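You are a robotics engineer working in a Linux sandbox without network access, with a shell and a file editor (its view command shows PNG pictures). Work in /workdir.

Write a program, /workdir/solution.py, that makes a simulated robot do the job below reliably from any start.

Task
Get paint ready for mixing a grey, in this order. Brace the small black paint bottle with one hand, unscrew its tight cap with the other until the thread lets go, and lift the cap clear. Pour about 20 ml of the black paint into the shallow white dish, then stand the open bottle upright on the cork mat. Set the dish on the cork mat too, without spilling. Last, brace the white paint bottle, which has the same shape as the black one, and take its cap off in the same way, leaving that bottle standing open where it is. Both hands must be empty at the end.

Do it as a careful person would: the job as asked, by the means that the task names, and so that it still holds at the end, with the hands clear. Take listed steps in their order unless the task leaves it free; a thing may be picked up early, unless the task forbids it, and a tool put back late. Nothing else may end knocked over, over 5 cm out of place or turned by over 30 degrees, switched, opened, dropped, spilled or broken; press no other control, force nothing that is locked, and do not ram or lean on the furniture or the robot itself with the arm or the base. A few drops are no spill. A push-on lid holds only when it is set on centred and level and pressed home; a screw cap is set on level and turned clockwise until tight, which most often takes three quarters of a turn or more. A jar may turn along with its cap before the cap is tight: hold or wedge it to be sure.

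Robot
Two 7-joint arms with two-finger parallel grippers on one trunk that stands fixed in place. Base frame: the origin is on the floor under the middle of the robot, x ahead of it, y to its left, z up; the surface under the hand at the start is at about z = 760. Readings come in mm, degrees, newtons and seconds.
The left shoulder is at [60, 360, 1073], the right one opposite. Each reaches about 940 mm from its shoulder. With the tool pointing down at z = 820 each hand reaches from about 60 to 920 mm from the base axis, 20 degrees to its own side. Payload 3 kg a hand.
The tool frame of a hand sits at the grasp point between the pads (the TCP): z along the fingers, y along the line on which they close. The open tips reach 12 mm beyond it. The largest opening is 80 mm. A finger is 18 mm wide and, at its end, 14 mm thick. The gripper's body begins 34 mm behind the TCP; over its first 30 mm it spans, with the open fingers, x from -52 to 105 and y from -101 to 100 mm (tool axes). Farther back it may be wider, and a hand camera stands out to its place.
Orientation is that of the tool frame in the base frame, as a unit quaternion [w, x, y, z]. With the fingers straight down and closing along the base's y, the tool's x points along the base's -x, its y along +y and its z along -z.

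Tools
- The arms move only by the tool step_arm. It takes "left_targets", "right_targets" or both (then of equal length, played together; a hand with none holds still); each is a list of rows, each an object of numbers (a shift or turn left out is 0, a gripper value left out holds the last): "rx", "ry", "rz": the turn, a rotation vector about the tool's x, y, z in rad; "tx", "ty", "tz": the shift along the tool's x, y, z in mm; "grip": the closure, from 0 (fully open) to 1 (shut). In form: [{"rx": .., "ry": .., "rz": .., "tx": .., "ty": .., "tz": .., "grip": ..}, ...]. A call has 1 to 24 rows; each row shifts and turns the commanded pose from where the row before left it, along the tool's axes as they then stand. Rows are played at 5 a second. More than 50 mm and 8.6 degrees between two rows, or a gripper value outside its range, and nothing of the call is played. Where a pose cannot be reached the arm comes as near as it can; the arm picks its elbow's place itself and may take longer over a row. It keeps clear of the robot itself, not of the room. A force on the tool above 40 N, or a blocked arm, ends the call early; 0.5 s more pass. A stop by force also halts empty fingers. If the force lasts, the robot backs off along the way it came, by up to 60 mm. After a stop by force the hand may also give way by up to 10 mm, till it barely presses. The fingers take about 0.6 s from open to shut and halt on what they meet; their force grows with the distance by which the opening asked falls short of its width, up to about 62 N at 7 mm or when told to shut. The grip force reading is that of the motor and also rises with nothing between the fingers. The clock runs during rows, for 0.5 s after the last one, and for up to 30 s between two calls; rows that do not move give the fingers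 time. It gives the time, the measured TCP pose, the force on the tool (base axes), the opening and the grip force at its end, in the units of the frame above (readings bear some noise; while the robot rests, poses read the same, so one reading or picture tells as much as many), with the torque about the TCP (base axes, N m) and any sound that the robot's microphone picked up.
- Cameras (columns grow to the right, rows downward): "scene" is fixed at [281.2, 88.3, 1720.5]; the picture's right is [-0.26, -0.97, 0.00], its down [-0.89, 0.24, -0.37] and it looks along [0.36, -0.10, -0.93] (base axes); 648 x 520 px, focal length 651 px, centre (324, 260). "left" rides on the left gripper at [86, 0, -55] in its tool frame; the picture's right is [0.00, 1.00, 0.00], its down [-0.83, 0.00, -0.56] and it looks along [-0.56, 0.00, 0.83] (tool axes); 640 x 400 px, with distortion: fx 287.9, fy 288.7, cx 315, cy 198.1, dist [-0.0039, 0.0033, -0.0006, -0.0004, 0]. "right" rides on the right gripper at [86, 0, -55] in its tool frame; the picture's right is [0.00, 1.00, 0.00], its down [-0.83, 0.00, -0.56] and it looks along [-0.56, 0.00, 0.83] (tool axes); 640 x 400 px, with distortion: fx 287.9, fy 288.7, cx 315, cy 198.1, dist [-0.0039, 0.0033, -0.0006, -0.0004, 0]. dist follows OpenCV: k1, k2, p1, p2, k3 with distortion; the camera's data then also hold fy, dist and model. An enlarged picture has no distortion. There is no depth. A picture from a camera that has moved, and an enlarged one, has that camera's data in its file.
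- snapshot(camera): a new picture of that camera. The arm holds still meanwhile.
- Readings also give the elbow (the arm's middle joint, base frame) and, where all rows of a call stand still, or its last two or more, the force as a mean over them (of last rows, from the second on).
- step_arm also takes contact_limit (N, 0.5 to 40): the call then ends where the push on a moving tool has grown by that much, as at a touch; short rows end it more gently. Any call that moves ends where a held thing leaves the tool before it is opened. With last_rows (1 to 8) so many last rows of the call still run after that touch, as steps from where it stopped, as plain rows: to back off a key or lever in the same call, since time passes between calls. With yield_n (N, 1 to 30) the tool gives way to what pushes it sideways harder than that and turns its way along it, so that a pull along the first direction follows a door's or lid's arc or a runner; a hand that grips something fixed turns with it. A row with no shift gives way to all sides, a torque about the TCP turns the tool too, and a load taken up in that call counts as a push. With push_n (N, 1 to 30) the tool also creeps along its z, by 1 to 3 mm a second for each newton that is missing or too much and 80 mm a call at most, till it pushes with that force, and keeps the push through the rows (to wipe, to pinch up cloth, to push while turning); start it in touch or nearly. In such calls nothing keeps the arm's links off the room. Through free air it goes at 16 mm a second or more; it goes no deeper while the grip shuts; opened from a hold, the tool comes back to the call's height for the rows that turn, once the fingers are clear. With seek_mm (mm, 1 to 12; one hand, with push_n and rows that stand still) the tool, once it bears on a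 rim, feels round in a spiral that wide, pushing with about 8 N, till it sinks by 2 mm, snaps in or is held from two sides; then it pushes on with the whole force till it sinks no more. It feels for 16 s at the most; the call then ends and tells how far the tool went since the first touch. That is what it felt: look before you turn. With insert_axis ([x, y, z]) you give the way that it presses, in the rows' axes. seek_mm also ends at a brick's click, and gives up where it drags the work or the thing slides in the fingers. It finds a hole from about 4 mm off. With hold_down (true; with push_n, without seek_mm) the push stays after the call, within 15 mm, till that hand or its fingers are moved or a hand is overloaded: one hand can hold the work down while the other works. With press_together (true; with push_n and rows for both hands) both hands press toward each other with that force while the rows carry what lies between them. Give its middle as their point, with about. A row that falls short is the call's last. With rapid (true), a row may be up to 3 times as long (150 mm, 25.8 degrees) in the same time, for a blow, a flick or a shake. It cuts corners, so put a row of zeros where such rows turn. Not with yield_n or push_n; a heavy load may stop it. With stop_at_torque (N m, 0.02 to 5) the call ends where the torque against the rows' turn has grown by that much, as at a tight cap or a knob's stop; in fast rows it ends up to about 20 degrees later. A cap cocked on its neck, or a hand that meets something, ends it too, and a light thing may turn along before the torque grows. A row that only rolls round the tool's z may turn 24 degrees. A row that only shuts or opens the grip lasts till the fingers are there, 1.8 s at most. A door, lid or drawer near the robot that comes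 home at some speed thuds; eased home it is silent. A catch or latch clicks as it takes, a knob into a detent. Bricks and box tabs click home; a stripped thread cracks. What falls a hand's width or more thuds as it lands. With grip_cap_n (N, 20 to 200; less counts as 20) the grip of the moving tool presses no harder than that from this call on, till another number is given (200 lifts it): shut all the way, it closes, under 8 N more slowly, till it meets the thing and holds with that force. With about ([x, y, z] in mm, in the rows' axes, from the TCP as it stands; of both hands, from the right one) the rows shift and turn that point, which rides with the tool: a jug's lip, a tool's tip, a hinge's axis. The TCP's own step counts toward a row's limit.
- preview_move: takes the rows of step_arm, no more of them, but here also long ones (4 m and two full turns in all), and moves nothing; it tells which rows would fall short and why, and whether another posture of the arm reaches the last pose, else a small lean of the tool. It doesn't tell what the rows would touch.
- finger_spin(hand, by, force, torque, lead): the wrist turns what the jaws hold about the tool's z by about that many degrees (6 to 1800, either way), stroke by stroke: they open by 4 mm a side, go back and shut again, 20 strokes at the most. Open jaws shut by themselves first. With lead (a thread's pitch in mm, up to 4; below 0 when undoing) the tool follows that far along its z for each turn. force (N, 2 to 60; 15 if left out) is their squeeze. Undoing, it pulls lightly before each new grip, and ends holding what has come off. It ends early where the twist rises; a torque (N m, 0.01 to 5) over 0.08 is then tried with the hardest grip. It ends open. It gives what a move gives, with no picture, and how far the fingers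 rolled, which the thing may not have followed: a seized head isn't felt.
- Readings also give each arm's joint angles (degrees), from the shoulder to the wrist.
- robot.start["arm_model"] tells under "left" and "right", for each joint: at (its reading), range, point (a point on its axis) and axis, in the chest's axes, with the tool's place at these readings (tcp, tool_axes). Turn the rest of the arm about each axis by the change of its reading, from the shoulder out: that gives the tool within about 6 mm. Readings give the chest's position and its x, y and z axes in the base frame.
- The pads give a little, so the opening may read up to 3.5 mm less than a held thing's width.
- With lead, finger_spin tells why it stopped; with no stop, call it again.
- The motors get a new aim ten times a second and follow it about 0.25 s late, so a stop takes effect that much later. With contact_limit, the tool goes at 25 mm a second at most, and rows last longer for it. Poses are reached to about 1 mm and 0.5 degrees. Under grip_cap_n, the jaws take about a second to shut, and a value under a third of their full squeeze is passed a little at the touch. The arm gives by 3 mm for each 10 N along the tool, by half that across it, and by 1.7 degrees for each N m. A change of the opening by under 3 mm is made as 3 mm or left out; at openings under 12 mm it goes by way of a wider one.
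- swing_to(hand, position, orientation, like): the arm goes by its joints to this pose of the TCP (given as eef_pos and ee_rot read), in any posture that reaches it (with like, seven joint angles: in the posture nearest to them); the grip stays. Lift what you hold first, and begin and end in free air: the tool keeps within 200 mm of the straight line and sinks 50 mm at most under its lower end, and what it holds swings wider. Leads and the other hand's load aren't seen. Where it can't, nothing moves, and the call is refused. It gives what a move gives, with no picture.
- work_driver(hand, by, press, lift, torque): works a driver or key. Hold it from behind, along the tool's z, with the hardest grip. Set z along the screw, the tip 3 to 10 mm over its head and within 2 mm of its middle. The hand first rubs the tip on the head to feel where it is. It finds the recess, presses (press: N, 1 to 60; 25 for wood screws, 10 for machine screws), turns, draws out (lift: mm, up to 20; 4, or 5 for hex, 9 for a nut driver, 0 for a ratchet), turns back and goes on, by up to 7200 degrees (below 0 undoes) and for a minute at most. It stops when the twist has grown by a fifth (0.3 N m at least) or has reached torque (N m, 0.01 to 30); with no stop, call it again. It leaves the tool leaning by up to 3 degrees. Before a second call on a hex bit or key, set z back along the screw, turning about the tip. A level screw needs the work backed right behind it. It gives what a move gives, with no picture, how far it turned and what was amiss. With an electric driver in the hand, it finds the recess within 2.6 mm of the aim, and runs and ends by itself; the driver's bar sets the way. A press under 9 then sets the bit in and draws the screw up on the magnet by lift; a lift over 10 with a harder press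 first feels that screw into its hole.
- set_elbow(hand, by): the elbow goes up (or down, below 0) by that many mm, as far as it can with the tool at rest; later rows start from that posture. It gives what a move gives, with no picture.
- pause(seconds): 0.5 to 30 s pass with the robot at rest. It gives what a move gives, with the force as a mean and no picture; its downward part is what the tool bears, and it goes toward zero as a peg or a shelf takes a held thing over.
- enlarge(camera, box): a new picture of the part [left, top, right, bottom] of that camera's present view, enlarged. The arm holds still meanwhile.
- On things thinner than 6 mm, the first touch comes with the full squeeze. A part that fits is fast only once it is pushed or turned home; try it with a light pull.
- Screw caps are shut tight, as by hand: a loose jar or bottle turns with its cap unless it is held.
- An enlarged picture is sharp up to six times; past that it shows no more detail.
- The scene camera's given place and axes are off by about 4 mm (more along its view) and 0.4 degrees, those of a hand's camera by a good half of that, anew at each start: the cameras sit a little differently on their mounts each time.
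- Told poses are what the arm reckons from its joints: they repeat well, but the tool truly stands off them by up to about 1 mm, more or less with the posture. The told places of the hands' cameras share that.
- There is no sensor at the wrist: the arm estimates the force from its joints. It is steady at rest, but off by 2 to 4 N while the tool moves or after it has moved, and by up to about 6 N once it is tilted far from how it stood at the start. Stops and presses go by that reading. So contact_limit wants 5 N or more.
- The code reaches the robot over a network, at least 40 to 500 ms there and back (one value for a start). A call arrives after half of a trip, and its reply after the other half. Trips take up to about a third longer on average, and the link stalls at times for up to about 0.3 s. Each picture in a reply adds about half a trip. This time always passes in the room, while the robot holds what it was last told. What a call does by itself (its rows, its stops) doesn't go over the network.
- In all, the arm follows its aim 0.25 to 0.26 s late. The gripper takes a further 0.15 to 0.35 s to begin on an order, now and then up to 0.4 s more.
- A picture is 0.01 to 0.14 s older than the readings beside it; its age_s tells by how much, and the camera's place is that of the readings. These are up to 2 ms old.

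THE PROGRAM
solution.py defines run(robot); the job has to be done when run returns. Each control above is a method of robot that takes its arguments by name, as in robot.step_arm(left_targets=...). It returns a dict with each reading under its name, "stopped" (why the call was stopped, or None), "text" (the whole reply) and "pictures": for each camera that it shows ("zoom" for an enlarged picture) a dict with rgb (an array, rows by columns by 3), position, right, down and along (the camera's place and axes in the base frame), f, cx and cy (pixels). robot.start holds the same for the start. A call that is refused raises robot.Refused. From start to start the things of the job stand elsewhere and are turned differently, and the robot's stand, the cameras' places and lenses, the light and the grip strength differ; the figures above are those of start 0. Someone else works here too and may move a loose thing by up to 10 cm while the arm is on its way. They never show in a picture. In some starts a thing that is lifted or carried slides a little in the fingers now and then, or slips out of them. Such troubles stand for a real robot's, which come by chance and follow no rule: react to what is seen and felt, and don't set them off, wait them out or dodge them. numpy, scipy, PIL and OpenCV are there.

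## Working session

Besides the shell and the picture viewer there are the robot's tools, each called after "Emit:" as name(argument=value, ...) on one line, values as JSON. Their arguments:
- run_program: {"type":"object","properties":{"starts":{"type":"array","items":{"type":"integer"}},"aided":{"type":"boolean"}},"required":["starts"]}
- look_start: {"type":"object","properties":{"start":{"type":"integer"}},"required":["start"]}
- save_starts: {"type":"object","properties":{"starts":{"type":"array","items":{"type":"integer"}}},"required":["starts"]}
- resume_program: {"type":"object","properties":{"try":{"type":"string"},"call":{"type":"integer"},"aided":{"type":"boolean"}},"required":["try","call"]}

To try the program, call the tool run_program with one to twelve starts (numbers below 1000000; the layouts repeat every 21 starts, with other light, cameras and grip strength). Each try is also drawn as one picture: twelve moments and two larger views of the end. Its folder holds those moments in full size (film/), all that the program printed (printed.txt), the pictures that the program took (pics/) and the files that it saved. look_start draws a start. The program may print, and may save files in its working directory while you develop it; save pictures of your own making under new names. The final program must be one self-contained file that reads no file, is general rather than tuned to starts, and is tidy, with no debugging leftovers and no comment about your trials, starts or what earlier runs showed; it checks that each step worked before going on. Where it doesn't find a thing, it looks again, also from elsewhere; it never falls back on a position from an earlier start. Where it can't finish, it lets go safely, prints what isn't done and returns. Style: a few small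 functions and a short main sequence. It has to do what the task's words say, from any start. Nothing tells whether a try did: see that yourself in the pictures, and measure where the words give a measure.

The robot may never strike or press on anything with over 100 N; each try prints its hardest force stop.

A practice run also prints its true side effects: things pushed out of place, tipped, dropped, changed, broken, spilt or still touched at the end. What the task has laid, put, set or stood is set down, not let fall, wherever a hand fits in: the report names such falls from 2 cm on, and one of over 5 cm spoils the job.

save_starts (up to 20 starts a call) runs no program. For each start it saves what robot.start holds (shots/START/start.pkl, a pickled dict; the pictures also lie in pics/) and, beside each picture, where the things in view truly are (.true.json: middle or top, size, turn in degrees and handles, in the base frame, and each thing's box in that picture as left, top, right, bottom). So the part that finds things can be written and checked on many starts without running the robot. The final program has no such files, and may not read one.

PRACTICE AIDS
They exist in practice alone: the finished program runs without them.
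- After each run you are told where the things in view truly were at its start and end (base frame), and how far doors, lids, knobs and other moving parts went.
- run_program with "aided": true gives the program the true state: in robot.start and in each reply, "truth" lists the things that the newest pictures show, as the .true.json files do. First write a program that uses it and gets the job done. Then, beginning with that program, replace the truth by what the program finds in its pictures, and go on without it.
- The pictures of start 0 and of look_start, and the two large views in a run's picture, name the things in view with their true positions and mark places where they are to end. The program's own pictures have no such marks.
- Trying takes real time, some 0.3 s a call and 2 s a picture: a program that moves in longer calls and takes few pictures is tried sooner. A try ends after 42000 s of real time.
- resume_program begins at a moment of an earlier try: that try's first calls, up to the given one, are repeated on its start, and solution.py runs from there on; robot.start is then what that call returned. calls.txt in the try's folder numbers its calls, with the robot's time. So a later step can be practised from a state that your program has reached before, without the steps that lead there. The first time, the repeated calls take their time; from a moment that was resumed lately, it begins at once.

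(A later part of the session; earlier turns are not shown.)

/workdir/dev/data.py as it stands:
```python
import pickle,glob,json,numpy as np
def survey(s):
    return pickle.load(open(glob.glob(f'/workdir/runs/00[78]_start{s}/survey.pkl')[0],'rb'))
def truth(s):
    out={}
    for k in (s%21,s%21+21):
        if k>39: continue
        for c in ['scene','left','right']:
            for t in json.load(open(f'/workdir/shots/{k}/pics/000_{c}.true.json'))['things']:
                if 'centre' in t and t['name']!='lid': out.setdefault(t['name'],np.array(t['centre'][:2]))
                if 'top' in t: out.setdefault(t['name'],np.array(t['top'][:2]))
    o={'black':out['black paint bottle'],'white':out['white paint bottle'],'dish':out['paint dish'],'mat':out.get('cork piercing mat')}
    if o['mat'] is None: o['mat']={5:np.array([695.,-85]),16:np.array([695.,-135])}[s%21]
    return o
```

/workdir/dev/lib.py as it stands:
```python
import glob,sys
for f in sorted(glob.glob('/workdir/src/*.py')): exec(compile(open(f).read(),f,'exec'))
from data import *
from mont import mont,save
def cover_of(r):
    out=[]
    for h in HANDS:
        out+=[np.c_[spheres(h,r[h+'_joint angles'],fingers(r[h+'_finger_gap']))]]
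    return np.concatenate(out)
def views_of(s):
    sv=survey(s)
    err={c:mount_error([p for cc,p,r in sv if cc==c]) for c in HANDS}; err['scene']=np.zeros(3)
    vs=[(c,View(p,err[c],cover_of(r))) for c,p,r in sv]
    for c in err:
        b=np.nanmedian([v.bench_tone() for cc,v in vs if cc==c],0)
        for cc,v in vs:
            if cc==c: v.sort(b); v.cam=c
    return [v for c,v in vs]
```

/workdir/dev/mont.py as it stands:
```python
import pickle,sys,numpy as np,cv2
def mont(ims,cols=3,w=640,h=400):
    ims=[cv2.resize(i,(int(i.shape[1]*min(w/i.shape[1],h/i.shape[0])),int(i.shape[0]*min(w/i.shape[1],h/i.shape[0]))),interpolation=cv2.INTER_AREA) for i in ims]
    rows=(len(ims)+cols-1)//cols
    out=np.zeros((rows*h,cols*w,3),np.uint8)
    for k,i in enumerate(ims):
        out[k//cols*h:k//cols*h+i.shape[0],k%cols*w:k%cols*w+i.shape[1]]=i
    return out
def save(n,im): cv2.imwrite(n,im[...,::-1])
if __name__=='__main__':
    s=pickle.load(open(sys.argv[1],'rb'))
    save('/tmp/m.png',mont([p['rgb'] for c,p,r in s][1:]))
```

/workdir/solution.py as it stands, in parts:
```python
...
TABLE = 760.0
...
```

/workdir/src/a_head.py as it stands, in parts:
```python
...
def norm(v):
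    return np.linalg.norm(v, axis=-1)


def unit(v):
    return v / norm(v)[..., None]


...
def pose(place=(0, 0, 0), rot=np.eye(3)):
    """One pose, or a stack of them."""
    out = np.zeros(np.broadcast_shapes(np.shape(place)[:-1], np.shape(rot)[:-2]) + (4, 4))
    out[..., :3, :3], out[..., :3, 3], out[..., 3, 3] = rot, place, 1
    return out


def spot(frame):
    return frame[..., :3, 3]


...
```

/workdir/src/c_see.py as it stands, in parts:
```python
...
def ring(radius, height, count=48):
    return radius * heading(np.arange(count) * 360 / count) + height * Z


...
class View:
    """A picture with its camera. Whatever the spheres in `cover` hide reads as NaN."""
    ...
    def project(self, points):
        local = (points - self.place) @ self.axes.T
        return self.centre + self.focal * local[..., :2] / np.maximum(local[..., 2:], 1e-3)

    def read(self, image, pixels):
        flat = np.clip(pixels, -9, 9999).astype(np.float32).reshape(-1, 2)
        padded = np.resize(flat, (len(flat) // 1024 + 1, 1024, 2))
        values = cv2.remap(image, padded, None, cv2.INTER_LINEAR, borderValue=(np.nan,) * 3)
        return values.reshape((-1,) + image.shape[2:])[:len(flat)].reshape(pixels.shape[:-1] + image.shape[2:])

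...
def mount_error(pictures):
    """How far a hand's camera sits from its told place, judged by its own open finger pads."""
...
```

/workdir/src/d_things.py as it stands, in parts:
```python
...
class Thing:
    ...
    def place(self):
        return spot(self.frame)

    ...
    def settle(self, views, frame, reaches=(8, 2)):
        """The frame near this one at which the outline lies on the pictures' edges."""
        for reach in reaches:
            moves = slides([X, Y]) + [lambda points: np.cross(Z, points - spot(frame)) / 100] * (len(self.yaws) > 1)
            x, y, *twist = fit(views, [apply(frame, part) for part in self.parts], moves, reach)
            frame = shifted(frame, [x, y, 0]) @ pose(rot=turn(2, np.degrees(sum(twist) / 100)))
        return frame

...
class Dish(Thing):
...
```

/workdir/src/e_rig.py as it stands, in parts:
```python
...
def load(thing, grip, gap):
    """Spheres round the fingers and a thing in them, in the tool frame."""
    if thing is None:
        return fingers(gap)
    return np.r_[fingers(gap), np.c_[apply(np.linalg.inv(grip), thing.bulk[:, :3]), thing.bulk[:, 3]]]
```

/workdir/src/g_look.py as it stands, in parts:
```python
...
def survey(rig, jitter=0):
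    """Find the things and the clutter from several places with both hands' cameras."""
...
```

View /workdir/start0/pics/000_scene.png

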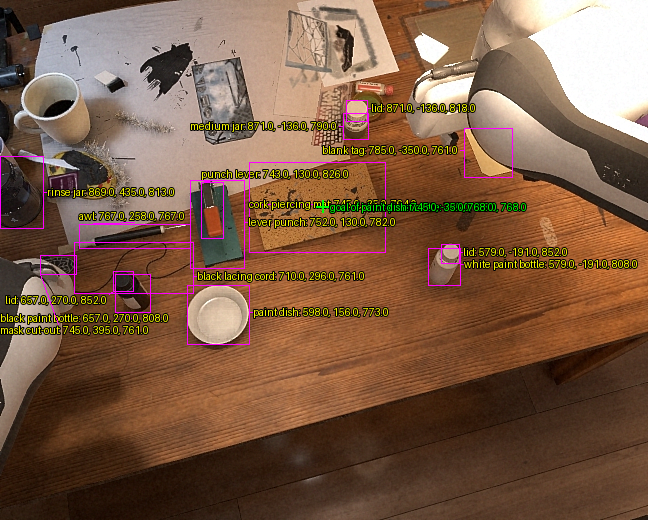

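```bash
cd /workdir; ls runs/006_start16; cat runs/006_start16/printed.txt | head -60; cd dev; python - <<'E'
import pickle,glob,numpy as np
from mont import *
fs=sorted(glob.glob('/workdir/runs/006_start16/L*.pkl'))
print(fs)
d=[pickle.load(open(f,'rb')) for f in fs]
print(type(d[0]),[type(x) for x in d[0]])
print({k:(v if k!='rgb' else v.shape) for k,v in d[0][0].items()})
save('/tmp/m.png',mont([x[0]['rgb'] for x in d][-9:],3))
E
```

```text
L040.pkl
L045.pkl
L050.pkl
L055.pkl
L060.pkl
L065.pkl
L070.pkl
L075.pkl
L080.pkl
L085.pkl
L090.pkl
L095.pkl
L100.pkl
R040.pkl
R045.pkl
R050.pkl
R055.pkl
R060.pkl
R065.pkl
R070.pkl
R075.pkl
R080.pkl
R085.pkl
R090.pkl
R095.pkl
R100.pkl
calls.txt
dish0.pkl
film
film.png
lifted.pkl
pics
printed.txt
solution.py
start 60.4 ([455.6, 144.1, 812.0], [-2.1, 2.5, -1.3], [-0.43, -0.34, -0.43], 33.1, 68.0) ([456.7, 144.2, 857.3], [4.6, -0.6, -0.6], [0.21, -0.04, 0.14], 23.2, 67.9) None {}
move right [456.7 144.2 863.3] err [-0.2  0.  -0.6] 0.1 [83.0, 45.0, -45.9, 100.4, 68.1, 71.0, 46.4] t 61.9
up6 61.9 ([455.9, 144.1, 812.2], [-0.2, 2.3, -1.1], [-0.37, -0.33, -0.49], 33.1, 67.9) ([456.5, 144.2, 862.7], [4.4, -1.1, -2.5], [0.22, 0.25, -0.09], 23.2, 67.6) None {}
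move right [456.7 144.2 882.3] err [-1.3  0.9  0.5] 0.2 [83.7, 42.7, -46.8, 100.9, 66.5, 71.5, 47.9] t 63.5
up25 63.5 ([456.4, 143.8, 812.4], [2.7, 1.2, -2.5], [-0.41, -0.21, -0.43], 33.1, 67.7) ([455.4, 145.1, 882.8], [0.2, 1.3, -2.3], [0.29, 0.05, -0.1], 23.2, 67.5) None {}
   T {'name': 'black paint bottle', 'centre': [458.0, 144.0, 808.0], 'size': [35.0, 35.0, 96.0], 'yaw': -137.0, 'tilt': 0, 'foot_top_z': [760.0, 856.0]}
   T {'name': 'paint dish', 'centre': [547.0, 2.0, 773.0], 'size': [92.0, 90.0, 25.0], 'yaw': 156.0, 'tilt': 0, 'foot_top_z': [760.0, 785.0]}
   T {'name': 'lid', 'centre': [455.0, 145.0, 880.0], 'size': [24.0, 24.0, 16.0], 'yaw': -139.0, 'tilt': 0, 'foot_top_z': [872.0, 889.0]}
move right [486.7  24.2 897.3] err [ 0.2 -0.1  0.6] 0.2 [91.0, 31.8, -58.5, 122.4, 73.0, 58.7, 56.6] t 66.2
move right [ 420 -120  800] err [ 0.  -0.3 -0.3] 0.3 [86.1, 30.8, -56.4, 142.9, 85.1, 54.2, 30.4] t 68.0
STOP step_arm stopped in row 10 (right hand): the force on the tool changed by as much as was asked; the commanded pose now lies on the row's line, as far along as the tool got
move right [ 420 -120  768] err [0.2 0.5 7.4] 0.2 [82.7, 34.9, -52.3, 141.1, 88.6, 55.2, 27.5] t 71.0
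down 71.0 ([456.4, 143.8, 812.4], [1.7, 0.9, -1.7], [-0.25, -0.25, -0.32], 33.1, 67.7) ([420.2, -119.5, 775.4], [-2.1, -1.1, 5.0], [0.16, 0.03, 0.04], 23.2, 68.0) stopped in row 10 (right hand): the force on the tool changed by as much as was asked; the commanded pose now lies on the row's line, as far along as the tool got {}
move right [ 420 -140  900] err [0.  0.8 0.2] 0.1 [101.0, -8.1, -77.2, 151.4, 40.3, 35.3, 59.4] t 74.3
   T {'name': 'black paint bottle', 'centre': [458.0, 144.0, 808.0], 'size': [35.0, 35.0, 96.0], 'yaw': -137.0, 'tilt': 0, 'foot_top_z': [760.0, 856.0]}
   T {'name': 'paint dish', 'centre': [547.0, 2.0, 773.0], 'size': [92.0, 90.0, 25.0], 'yaw': 156.0, 'tilt': 0, 'foot_top_z': [760.0, 785.0]}
   T {'name': 'lid', 'centre': [418.0, -125.0, 768.0], 'size': [24.0, 24.0, 16.0], 'yaw': -168.0, 'tilt': 0, 'foot_top_z': [760.0, 776.0]}
   T {'name': 'lid', 'centre': [590.0, -327.0, 852.0], 'size': [24.0, 24.0, 16.0], 'yaw': 99.0, 'tilt': 0, 'foot_top_z': [844.0, 860.0]}
STOP swing_to stopped (right hand): the arm was blocked (hand on something outside); the commanded pose is now the measured one
swing right [  5.  46.   0. 111.  83.  86.  23.] [20.2, 37.1, -11.8, 117.1, 76.7, 78.3, 28.6] [-26.38350852  -4.66789142   4.95262685] 78.1
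move left [456.8 144.1 882.3] err [-0.6  0.1 -0.4] 0.0 [-17.1, 21.5, 20.5, 143.6, 87.3, 74.3, 16.6] t 80.4
move left [554.6  18.6 881.2] err [0.8 0.3 0.2] 0.3 [-4.1, 43.8, 22.2, 105.6, 66.5, 78.1, 35.9] t 83.5
move left [563.3  37.5 846.2] err [-0.7  0.   0.6] 0.3 [6.6, 34.6, 15.5, 111.3, 54.7, 56.3, 44.6] t 85.9
move left [565.6  42.4 829.8] err [1.1 0.2 0.1] 0.2 [11.2, 33.9, 12.8, 112.4, 49.4, 48.9, 48.9] t 87.6
T40 89.9 ([566.6, 42.6, 829.9], [-0.1, 1.7, -2.6], [-0.22, -0.08, -0.06], 33.1, 67.7) ([540.6, -116.7, 817.0], [-0.1, 1.4, 0.3], [0.21, -0.32, 0.04], 48.2, 0.1) None {}
   T {'name': 'black paint bottle', 'centre': [569.0, 46.0, 827.0], 'size': [35.0, 35.0, 96.0], 'yaw': -168.0, 'tilt': 40, 'foot_top_z': [774.0, 879.0]}
   T {'name': 'paint dish', 'centre': [547.0, 2.0, 773.0], 'size': [92.0, 90.0, 25.0], 'yaw': 156.0, 'tilt': 0, 'foot_top_z': [760.0, 785.0]}
move left [566.6  44.5 821.9] err [-0.3  0.5 -0.4] 0.4 [14.0, 33.5, 11.1, 113.2, 45.9, 45.3, 51.9] t 92.4
T45 94.8 ([566.1, 44.8, 821.5], [2.0, -1.4, -0.9], [0.05, -0.05, -0.04], 33.1, 67.7) ([540.7, -116.8, 816.9], [-0.2, 1.4, 0.4], [0.2, -0.32, 0.05], 48.2, 0.1) None {}
   T {'name': 'black paint bottle', 'centre': [568.0, 48.0, 818.0], 'size': [35.0, 35.0, 96.0], 'yaw': -171.0, 'tilt': 45, 'foot_top_z': [767.0, 870.0]}
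   T {'name': 'paint dish', 'centre': [547.0, 2.0, 773.0], 'size': [92.0, 90.0, 25.0], 'yaw': 156.0, 'tilt': 0, 'foot_top_z': [760.0, 785.0]}
move left [567.5  46.3 814.2] err [ 0.1 -0.1  0.4] 0.2 [16.9, 33.4, 9.4, 113.7, 42.6, 41.9, 55.1] t 97.0
T50 99.4 ([567.6, 46.0, 814.5], [1.3, 0.6, 0.4], [0.0, -0.05, -0.02], 33.1, 68.1) ([540.6, -116.8, 816.9], [-0.2, 1.4, 0.3], [0.23, -0.34, 0.05], 48.2, 0.1) None {}
   T {'name': 'black paint bottle', 'centre': [570.0, 50.0, 812.0], 'size': [35.0, 35.0, 96.0], 'yaw': -173.0, 'tilt': 50, 'foot_top_z': [762.0, 862.0]}
   T {'name': 'paint dish', 'centre': [547.0, 2.0, 773.0], 'size': [92.0, 90.0, 25.0], 'yaw': 156.0, 'tilt': 0, 'foot_top_z': [760.0, 785.0]}
move left [568.2  47.9 806.7] err [ 0.1  0.6 -0.1] 0.2 [20.0, 33.5, 7.3, 114.4, 39.0, 38.6, 58.7] t 101.8
T55 104.2 ([568.5, 48.3, 806.9], [-0.3, 1.7, 2.1], [0.03, -0.32, -0.04], 33.1, 68.5) ([540.6, -116.8, 816.9], [-0.2, 1.4, 0.3], [0.22, -0.33, 0.02], 48.2, 0.0) None {}
   T {'name': 'black paint bottle', 'centre': [571.0, 52.0, 804.0], 'size': [35.0, 35.0, 96.0], 'yaw': -176.0, 'tilt': 55, 'foot_top_z': [756.0, 852.0]}
   T {'name': 'paint dish', 'centre': [547.0, 2.0, 773.0], 'size': [92.0, 90.0, 25.0], 'yaw': 156.0, 'tilt': 0, 'foot_top_z': [760.0, 785.0]}
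move left [568.8  49.2 799.3] err [-0.4 -0.6  0.5] 0.4 [24.0, 33.6, 4.5, 115.0, 34.7, 35.4, 63.8] t 106.7
T60 109.0 ([568.5, 48.7, 799.8], [-0.5, 0.3, 2.6], [0.12, -0.28, 0.02], 33.1, 67.9) ([540.5, -116.9, 816.9], [-0.1, 1.4, 0.5], [0.21, -0.32, 0.03], 48.2, 0.0) None {}
   T {'name': 'black paint bottle', 'centre': [571.0, 53.0, 797.0], 'size': [35.0, 35.0, 96.0], 'yaw': -179.0, 'tilt': 60, 'foot_top_z': [752.0, 843.0]}
   T {'name': 'paint dish', 'centre': [547.0, 2.0, 773.0], 'size': [92.0, 90.0, 25.0], 'yaw': 156.0, 'tilt': 0, 'foot_top_z': [760.0, 785.0]}
move left [569.3  50.3 794. ] err [1.6 1.2 2.7] 0.3 [27.5, 33.6, 1.5, 115.3, 30.3, 33.6, 68.1] t 111.3
T65 113.6 ([570.8, 51.4, 796.6], [1.9, 2.4, 6.8], [0.28, -0.13, -0.07], 33.1, 68.1) ([540.4, -116.9, 816.8], [-0.2, 1.4, 0.4], [0.21, -0.34, 0.04], 48.2, 0.0) None {}
   T {'name': 'black paint bottle', 'centre': [573.0, 56.0, 795.0], 'size': [35.0, 35.0, 96.0], 'yaw': 178.0, 'tilt': 65, 'foot_top_z': [752.0, 837.0]}
   T {'name': 'paint dish', 'centre': [548.0, 5.0, 779.0], 'size': [92.0, 90.0, 25.0], 'yaw': 155.0, 'tilt': 13, 'foot_top_z': [756.0, 803.0]}
move left [569.6  51.  797.8] err [-0.6 -0.4 -1.2] 0.3 [31.9, 33.4, -1.9, 115.9, 25.5, 32.2, 73.3] t 116.0
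T70 118.4 ([569.0, 50.7, 796.4], [2.4, 1.7, 2.9], [-0.02, 0.04, -0.14], 33.1, 68.0) ([540.5, -116.9, 816.8], [0.0, 1.4, 0.5], [0.22, -0.32, 0.02], 48.2, 0.0) None {}
   T {'name': 'black paint bottle', 'centre': [571.0, 55.0, 794.0], 'size': [35.0, 35.0, 96.0], 'yaw': 174.0, 'tilt': 70, 'foot_top_z': [754.0, 834.0]}
   T {'name': 'paint dish', 'centre': [548.0, 4.0, 781.0], 'size': [92.0, 90.0, 25.0], 'yaw': 157.0, 'tilt': 17, 'foot_top_z': [754.0, 807.0]}
move left [569.8  51.4 801.7] err [-1.2 -0.9 -1.7] 0.4 [37.0, 33.0, -6.3, 116.0, 19.7, 32.3, 79.7] t 120.9
T75 123.2 ([568.6, 50.5, 800.2], [-0.7, -2.1, -0.6], [0.08, -0.15, -0.16], 33.1, 67.8) ([540.5, -116.9, 816.8], [0.0, 1.4, 0.5], [0.2, -0.31, 0.03], 48.2, 0.0) None {}
   T {'name': 'black paint bottle', 'centre': [571.0, 55.0, 798.0], 'size': [35.0, 35.0, 96.0], 'yaw': 169.0, 'tilt': 75, 'foot_top_z': [762.0, 835.0]}
   T {'name': 'paint dish', 'centre': [546.0, -1.0, 773.0], 'size': [92.0, 90.0, 25.0], 'yaw': 157.0, 'tilt': 0, 'foot_top_z': [760.0, 785.0]}
move left [569.9  51.5 805.5] err [ 0.4  0.2 -0.2] 0.2 [41.7, 32.6, -10.5, 116.4, 14.6, 31.9, 85.4] t 125.5
T80 127.8 ([570.3, 51.7, 805.3], [0.6, -1.1, -1.3], [0.1, 0.05, -0.08], 33.1, 67.5) ([540.5, -116.9, 816.8], [0.0, 1.3, 0.6], [0.19, -0.32, 0.02], 48.2, 0.1) None {}
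   T {'name': 'black paint bottle', 'centre': [573.0, 56.0, 804.0], 'size': [35.0, 35.0, 96.0], 'yaw': 165.0, 'tilt': 80, 'foot_top_z': [771.0, 837.0]}
   T {'name': 'paint dish', 'centre': [546.0, -1.0, 773.0], 'size': [92.0, 90.0, 25.0], 'yaw': 157.0, 'tilt': 0, 'foot_top_z': [760.0, 785.0]}
move left [569.8  51.3 809.4] err [-0.1 -0.5 -0.4] 0.3 [46.8, 32.8, -14.9, 116.2, 9.1, 32.7, 91.7] t 130.3
['/workdir/runs/006_start16/L040.pkl', '/workdir/runs/006_start16/L045.pkl', '/workdir/runs/006_start16/L050.pkl', '/workdir/runs/006_start16/L055.pkl', '/workdir/runs/006_start16/L060.pkl', '/workdir/runs/006_start16/L065.pkl', '/workdir/runs/006_start16/L070.pkl', '/workdir/runs/006_start16/L075.pkl', '/workdir/runs/006_start16/L080.pkl', '/workdir/runs/006_start16/L085.pkl', '/workdir/runs/006_start16/L090.pkl', '/workdir/runs/006_start16/L095.pkl', '/workdir/runs/006_start16/L100.pkl']
<class 'tuple'> [<class 'dict'>, <class 'dict'>]
{'position': array([555. ,  17.7, 927.7]), 'right': array([-9.070e-01,  4.211e-01, -5.000e-04]), 'down': array([ 0.417 ,  0.898 , -0.1398]), 'along': array([-0.0584, -0.127 , -0.9902]), 'f': 287.9, 'cx': 315.0, 'cy': 198.1, 'fy': 288.7, 'dist': array([-0.0039,  0.0033, -0.0006, -0.0004,  0.    ]), 'model': 'radial', 'age_s': 0.041, 'rgb': (400, 640, 3)}
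```

View /tmp/m.png

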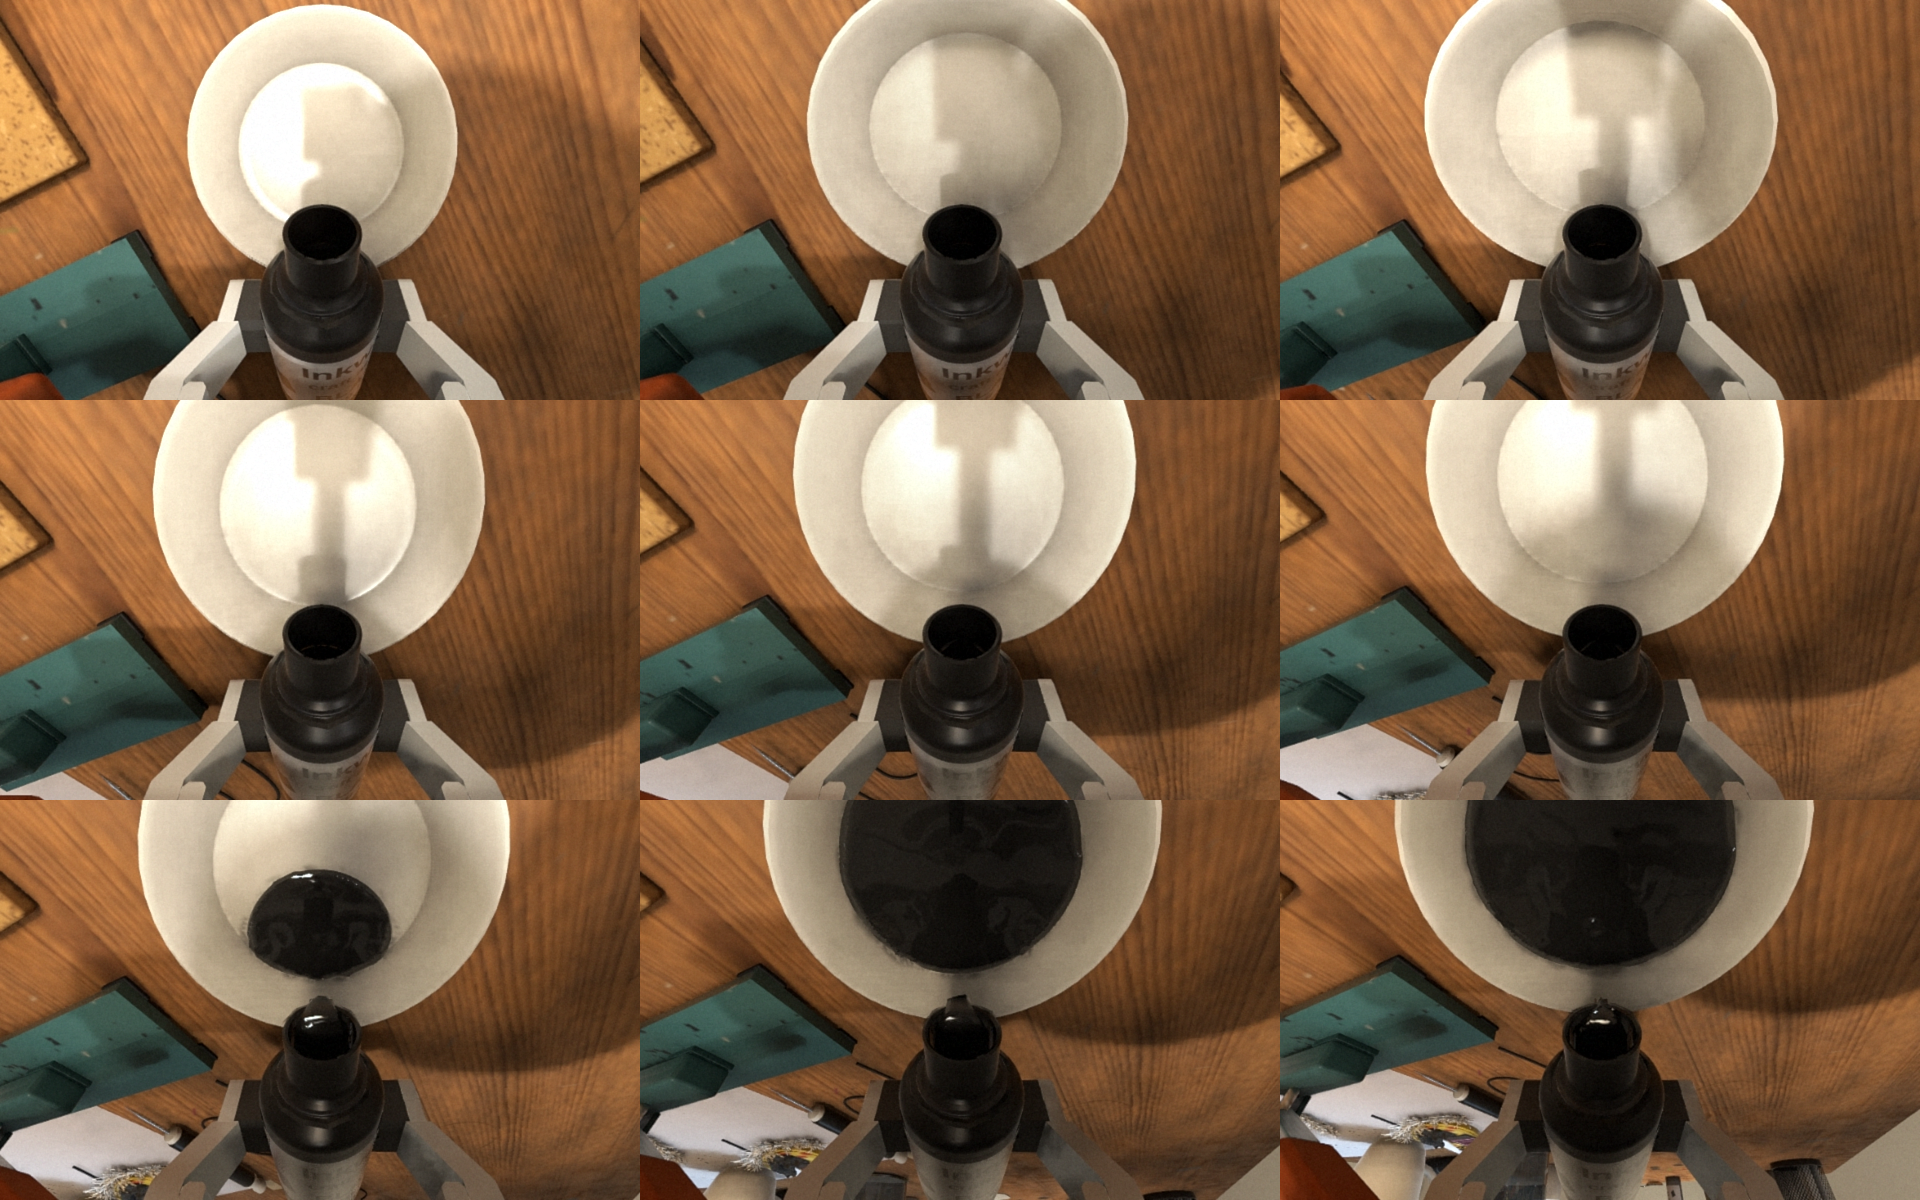

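```bash
cd /workdir/dev; export OMP_NUM_THREADS=1; cat > dishgeo.py <<'E'
from lib import *
import pickle,glob,warnings
warnings.simplefilter('ignore')
from scipy.optimize import least_squares
D='/workdir/runs/006_start16/'
print([ (type(x), len(x) if hasattr(x,'__len__') else 0) for x in pickle.load(open(D+'dish0.pkl','rb'))] if isinstance(pickle.load(open(D+'dish0.pkl','rb')),tuple) else pickle.load(open(D+'dish0.pkl','rb')).keys())
sv=survey(16); err=mount_error([p for c,p,r in sv if c=='left']); print(err)
def edge_points(v,c,r,z,span=5,sign=0):
    pts=c+ring(r,z,180); px=v.project(pts); n=unit(v.project(c+ring(r+.1,z,180))-px)
    a=np.arange(-span,span+.01,.25)
    pr=v.read(cv2.GaussianBlur(v.rgb,(0,0),.7),px[:,None]+a[:,None]*n[:,None])
    g=np.gradient(pr,axis=1); g=norm(g) if sign==0 else sign*g.sum(-1)
    ok=np.isfinite(g).all(1); g=np.nan_to_num(g); k=g.argmax(1); 
    return (px+a[k][:,None]*n)[ok], g.max(1)[ok]
def rays(v,px): return np.c_[(px-v.centre)/v.focal,np.ones(len(px))]@v.axes
def circ(v,px,z):
    d=rays(v,px); p=v.place+d*((z-v.place[2])/d[:,2])[:,None]
    f=lambda x: norm(p[:,:2]-x[:2])-x[2]
    x=np.r_[np.median(p[:,:2],0),40]; x=least_squares(f,x).x
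    for s in (1,.3,.15): x=least_squares(f,x,loss='cauchy',f_scale=s).x
    return x, np.median(np.abs(f(x)))
for t in (40,45,50,55,60,75,80,85,90,95,100):
    v=View(pickle.load(open(D+'L%03d.pkl'%t,'rb'))[0],err)
    dish=Dish('d'); fr=dish.settle([v],pose([547,2,TABLE] if t<62 else [546,-1,TABLE]),(8,3,1)); c=spot(fr)
    px,g=edge_points(v,c,45.5,25); x,e=circ(v,px,785)
    out='%d cam %s rim %s %.2f'%(t,v.place.round(1),x.round(2),e)
    if t<=90:
        px,g=edge_points(v,c,33.3,3,7)
        for z in (762,764):
            y,e=circ(v,px,z); out+=' | floor@%d %s %.2f'%(z,(y-[x[0],x[1],0]).round(2),e)
    else:
        px,g=edge_points(v,c,35,8,14,1)
        for z in (764,767,770):
            y,e=circ(v,px,z); out+=' | paint@%d %s %.2f'%(z,(y-[x[0],x[1],0]).round(2),e)
    print(out)
E
python dishgeo.py; grep -n "T90\|T95\|T100\|T85" -A2 ../runs/006_start16/printed.txt | cut -c1-200; tail -15 ../runs/006_start16/printed.txt | cut -c1-250
```

```text
[(<class 'dict'>, 12), (<class 'dict'>, 25)]
[-2.         -0.2705206  -1.08800875]
40 cam [556.8  16.8 928.8] rim [545.39   1.04  45.59] 0.11 | floor@762 [-0.84 -1.59 32.87] 0.52 | floor@764 [-0.7  -1.38 32.48] 0.52
45 cam [552.4  10.6 917.6] rim [545.6    0.94  45.55] 0.10 | floor@762 [-0.12 -0.11 34.06] 0.18 | floor@764 [-3.000e-02  2.000e-02  3.362e+01] 0.18
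50 cam [550.5   4.8 907. ] rim [545.59   0.84  45.43] 0.08 | floor@762 [-0.06 -0.04 34.03] 0.12 | floor@764 [1.000e-02 1.000e-02 3.357e+01] 0.12
55 cam [5.480e+02 2.000e-01 8.954e+02] rim [545.67   0.85  45.45] 0.07 | floor@762 [-1.000e-02  6.000e-02  3.417e+01] 0.12 | floor@764 [2.000e-02 5.000e-02 3.366e+01] 0.12
60 cam [544.8  -6.9 882.9] rim [545.32   0.6   45.38] 0.08 | floor@762 [2.000e-02 2.300e-01 3.425e+01] 0.09 | floor@764 [1.000e-02 1.000e-01 3.368e+01] 0.09
75 cam [537.  -23.1 865.3] rim [544.55  -2.85  45.34] 0.08 | floor@762 [ 0.32  0.71 34.44] 0.09 | floor@764 [ 0.17  0.3  33.77] 0.09
80 cam [536.1 -26.2 863.6] rim [544.59  -2.53  45.3 ] 0.09 | floor@762 [ 0.36  0.92 34.48] 0.09 | floor@764 [ 0.18  0.44 33.8 ] 0.09
85 cam [533.8 -31.6 859.2] rim [544.62  -2.62  45.22] 0.07 | floor@762 [ 0.48  1.22 34.53] 0.07 | floor@764 [ 0.25  0.6  33.82] 0.07
90 cam [531.9 -35.3 856.2] rim [544.76  -2.53  45.32] 0.08 | floor@762 [ 0.57  1.42 34.7 ] 0.22 | floor@764 [ 0.29  0.7  33.97] 0.22
95 cam [529.9 -38.4 851.4] rim [544.6   -2.59  45.35] 0.08 | paint@764 [ 1.39  3.23 36.64] 0.28 | paint@767 [ 0.84  1.9  35.39] 0.26 | paint@770 [ 0.28  0.56 34.13] 0.25
100 cam [528.2 -43.1 846.1] rim [544.8   -2.57  45.31] 0.09 | paint@764 [ 1.69  4.11 39.37] 0.16 | paint@767 [ 1.02  2.48 37.93] 0.15 | paint@770 [ 0.35  0.85 36.5 ] 0.15
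61:T85 132.7 ([569.7, 50.8, 809.0], [-0.3, 1.3, -0.3], [-0.15, -0.14, -0.1], 33.1, 68.4) ([540.5, -116.9, 816.7], [0.1, 1.4, 0.8], [0.19, -0.3, 0.04], 48.2, 0.0) None {}
62-   T {'name': 'black paint bottle', 'centre': [572.0, 56.0, 808.0], 'size': [35.0, 35.0, 96.0], 'yaw': 161.0, 'tilt': 85, 'foot_top_z': [779.0, 837.0]}
63-   T {'name': 'paint dish', 'centre': [546.0, -1.0, 773.0], 'size': [92.0, 90.0, 25.0], 'yaw': 157.0, 'tilt': 0, 'foot_top_z': [760.0, 785.0]}
--
65:T90 137.4 ([569.8, 50.5, 813.2], [0.8, -1.4, -1.6], [0.11, 0.04, -0.13], 33.1, 68.3) ([540.5, -116.9, 816.7], [0.1, 1.4, 0.7], [0.19, -0.3, 0.02], 48.2, 0.1) None {}
66-   T {'name': 'black paint bottle', 'centre': [572.0, 55.0, 813.0], 'size': [35.0, 35.0, 96.0], 'yaw': 156.0, 'tilt': 90, 'foot_top_z': [788.0, 838.0]}
67-   T {'name': 'paint dish', 'centre': [546.0, -1.0, 773.0], 'size': [92.0, 90.0, 25.0], 'yaw': 157.0, 'tilt': 0, 'foot_top_z': [760.0, 785.0]}
--
69:T95 142.3 ([569.2, 50.7, 817.1], [0.0, -1.2, -0.4], [0.17, -0.02, -0.03], 33.1, 68.3) ([540.5, -117.0, 816.7], [0.3, 1.4, 0.7], [0.24, -0.31, 0.08], 48.2, 0.2) None {}
70-   T {'name': 'black paint bottle', 'centre': [572.0, 56.0, 817.0], 'size': [35.0, 35.0, 96.0], 'yaw': 151.0, 'tilt': 95, 'foot_top_z': [788.0, 845.0]}
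71-   T {'name': 'paint dish', 'centre': [546.0, -1.0, 773.0], 'size': [92.0, 90.0, 25.0], 'yaw': 157.0, 'tilt': 0, 'foot_top_z': [760.0, 785.0]}
--
73:T100 146.9 ([568.3, 48.4, 820.9], [-0.5, 1.5, -0.2], [-0.08, 0.02, -0.08], 33.1, 68.5) ([540.5, -116.9, 816.7], [0.3, 1.4, 0.8], [0.23, -0.31, 0.08], 48.2, 0.1) None {}
74-   T {'name': 'black paint bottle', 'centre': [571.0, 53.0, 821.0], 'size': [35.0, 35.0, 96.0], 'yaw': 146.0, 'tilt': 100, 'foot_top_z': [788.0, 853.0]}
75-   T {'name': 'paint dish', 'centre': [546.0, -1.0, 773.0], 'size': [92.0, 90.0, 25.0], 'yaw': 157.0, 'tilt': 0, 'foot_top_z': [760.0, 785.0]}
T85 132.7 ([569.7, 50.8, 809.0], [-0.3, 1.3, -0.3], [-0.15, -0.14, -0.1], 33.1, 68.4) ([540.5, -116.9, 816.7], [0.1, 1.4, 0.8], [0.19, -0.3, 0.04], 48.2, 0.0) None {}
   T {'name': 'black paint bottle', 'centre': [572.0, 56.0, 808.0], 'size': [35.0, 35.0, 96.0], 'yaw': 161.0, 'tilt': 85, 'foot_top_z': [779.0, 837.0]}
   T {'name': 'paint dish', 'centre': [546.0, -1.0, 773.0], 'size': [92.0, 90.0, 25.0], 'yaw': 157.0, 'tilt': 0, 'foot_top_z': [760.0, 785.0]}
move left [569.6  50.8 813.3] err [ 0.1 -0.4 -0.2] 0.3 [51.1, 33.1, -18.6, 115.7, 4.3, 34.1, 96.6] t 135.1
T90 137.4 ([569.8, 50.5, 813.2], [0.8, -1.4, -1.6], [0.11, 0.04, -0.13], 33.1, 68.3) ([540.5, -116.9, 816.7], [0.1, 1.4, 0.7], [0.19, -0.3, 0.02], 48.2, 0.1) None {}
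   T {'name': 'black paint bottle', 'centre': [572.0, 55.0, 813.0], 'size': [35.0, 35.0, 96.0], 'yaw': 156.0, 'tilt': 90, 'foot_top_z': [788.0, 838.0]}
   T {'name': 'paint dish', 'centre': [546.0, -1.0, 773.0], 'size': [92.0, 90.0, 25.0], 'yaw': 157.0, 'tilt': 0, 'foot_top_z': [760.0, 785.0]}
move left [569.2  50.  817.1] err [ 0.   0.8 -0.1] 0.1 [55.8, 33.8, -22.6, 115.1, -0.7, 35.9, 102.0] t 139.9
T95 142.3 ([569.2, 50.7, 817.1], [0.0, -1.2, -0.4], [0.17, -0.02, -0.03], 33.1, 68.3) ([540.5, -117.0, 816.7], [0.3, 1.4, 0.7], [0.24, -0.31, 0.08], 48.2, 0.2) None {}
   T {'name': 'black paint bottle', 'centre': [572.0, 56.0, 817.0], 'size': [35.0, 35.0, 96.0], 'yaw': 151.0, 'tilt': 95, 'foot_top_z': [788.0, 845.0]}
   T {'name': 'paint dish', 'centre': [546.0, -1.0, 773.0], 'size': [92.0, 90.0, 25.0], 'yaw': 157.0, 'tilt': 0, 'foot_top_z': [760.0, 785.0]}
move left [568.7  48.9 820.7] err [-0.3 -0.4  0.2] 0.4 [60.1, 34.9, -26.0, 114.1, -5.1, 38.3, 107.0] t 144.6
T100 146.9 ([568.3, 48.4, 820.9], [-0.5, 1.5, -0.2], [-0.08, 0.02, -0.08], 33.1, 68.5) ([540.5, -116.9, 816.7], [0.3, 1.4, 0.8], [0.23, -0.31, 0.08], 48.2, 0.1) None {}
   T {'name': 'black paint bottle', 'centre': [571.0, 53.0, 821.0], 'size': [35.0, 35.0, 96.0], 'yaw': 146.0, 'tilt': 100, 'foot_top_z': [788.0, 853.0]}
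   T {'name': 'paint dish', 'centre': [546.0, -1.0, 773.0], 'size': [92.0, 90.0, 25.0], 'yaw': 157.0, 'tilt': 0, 'foot_top_z': [760.0, 785.0]}
```

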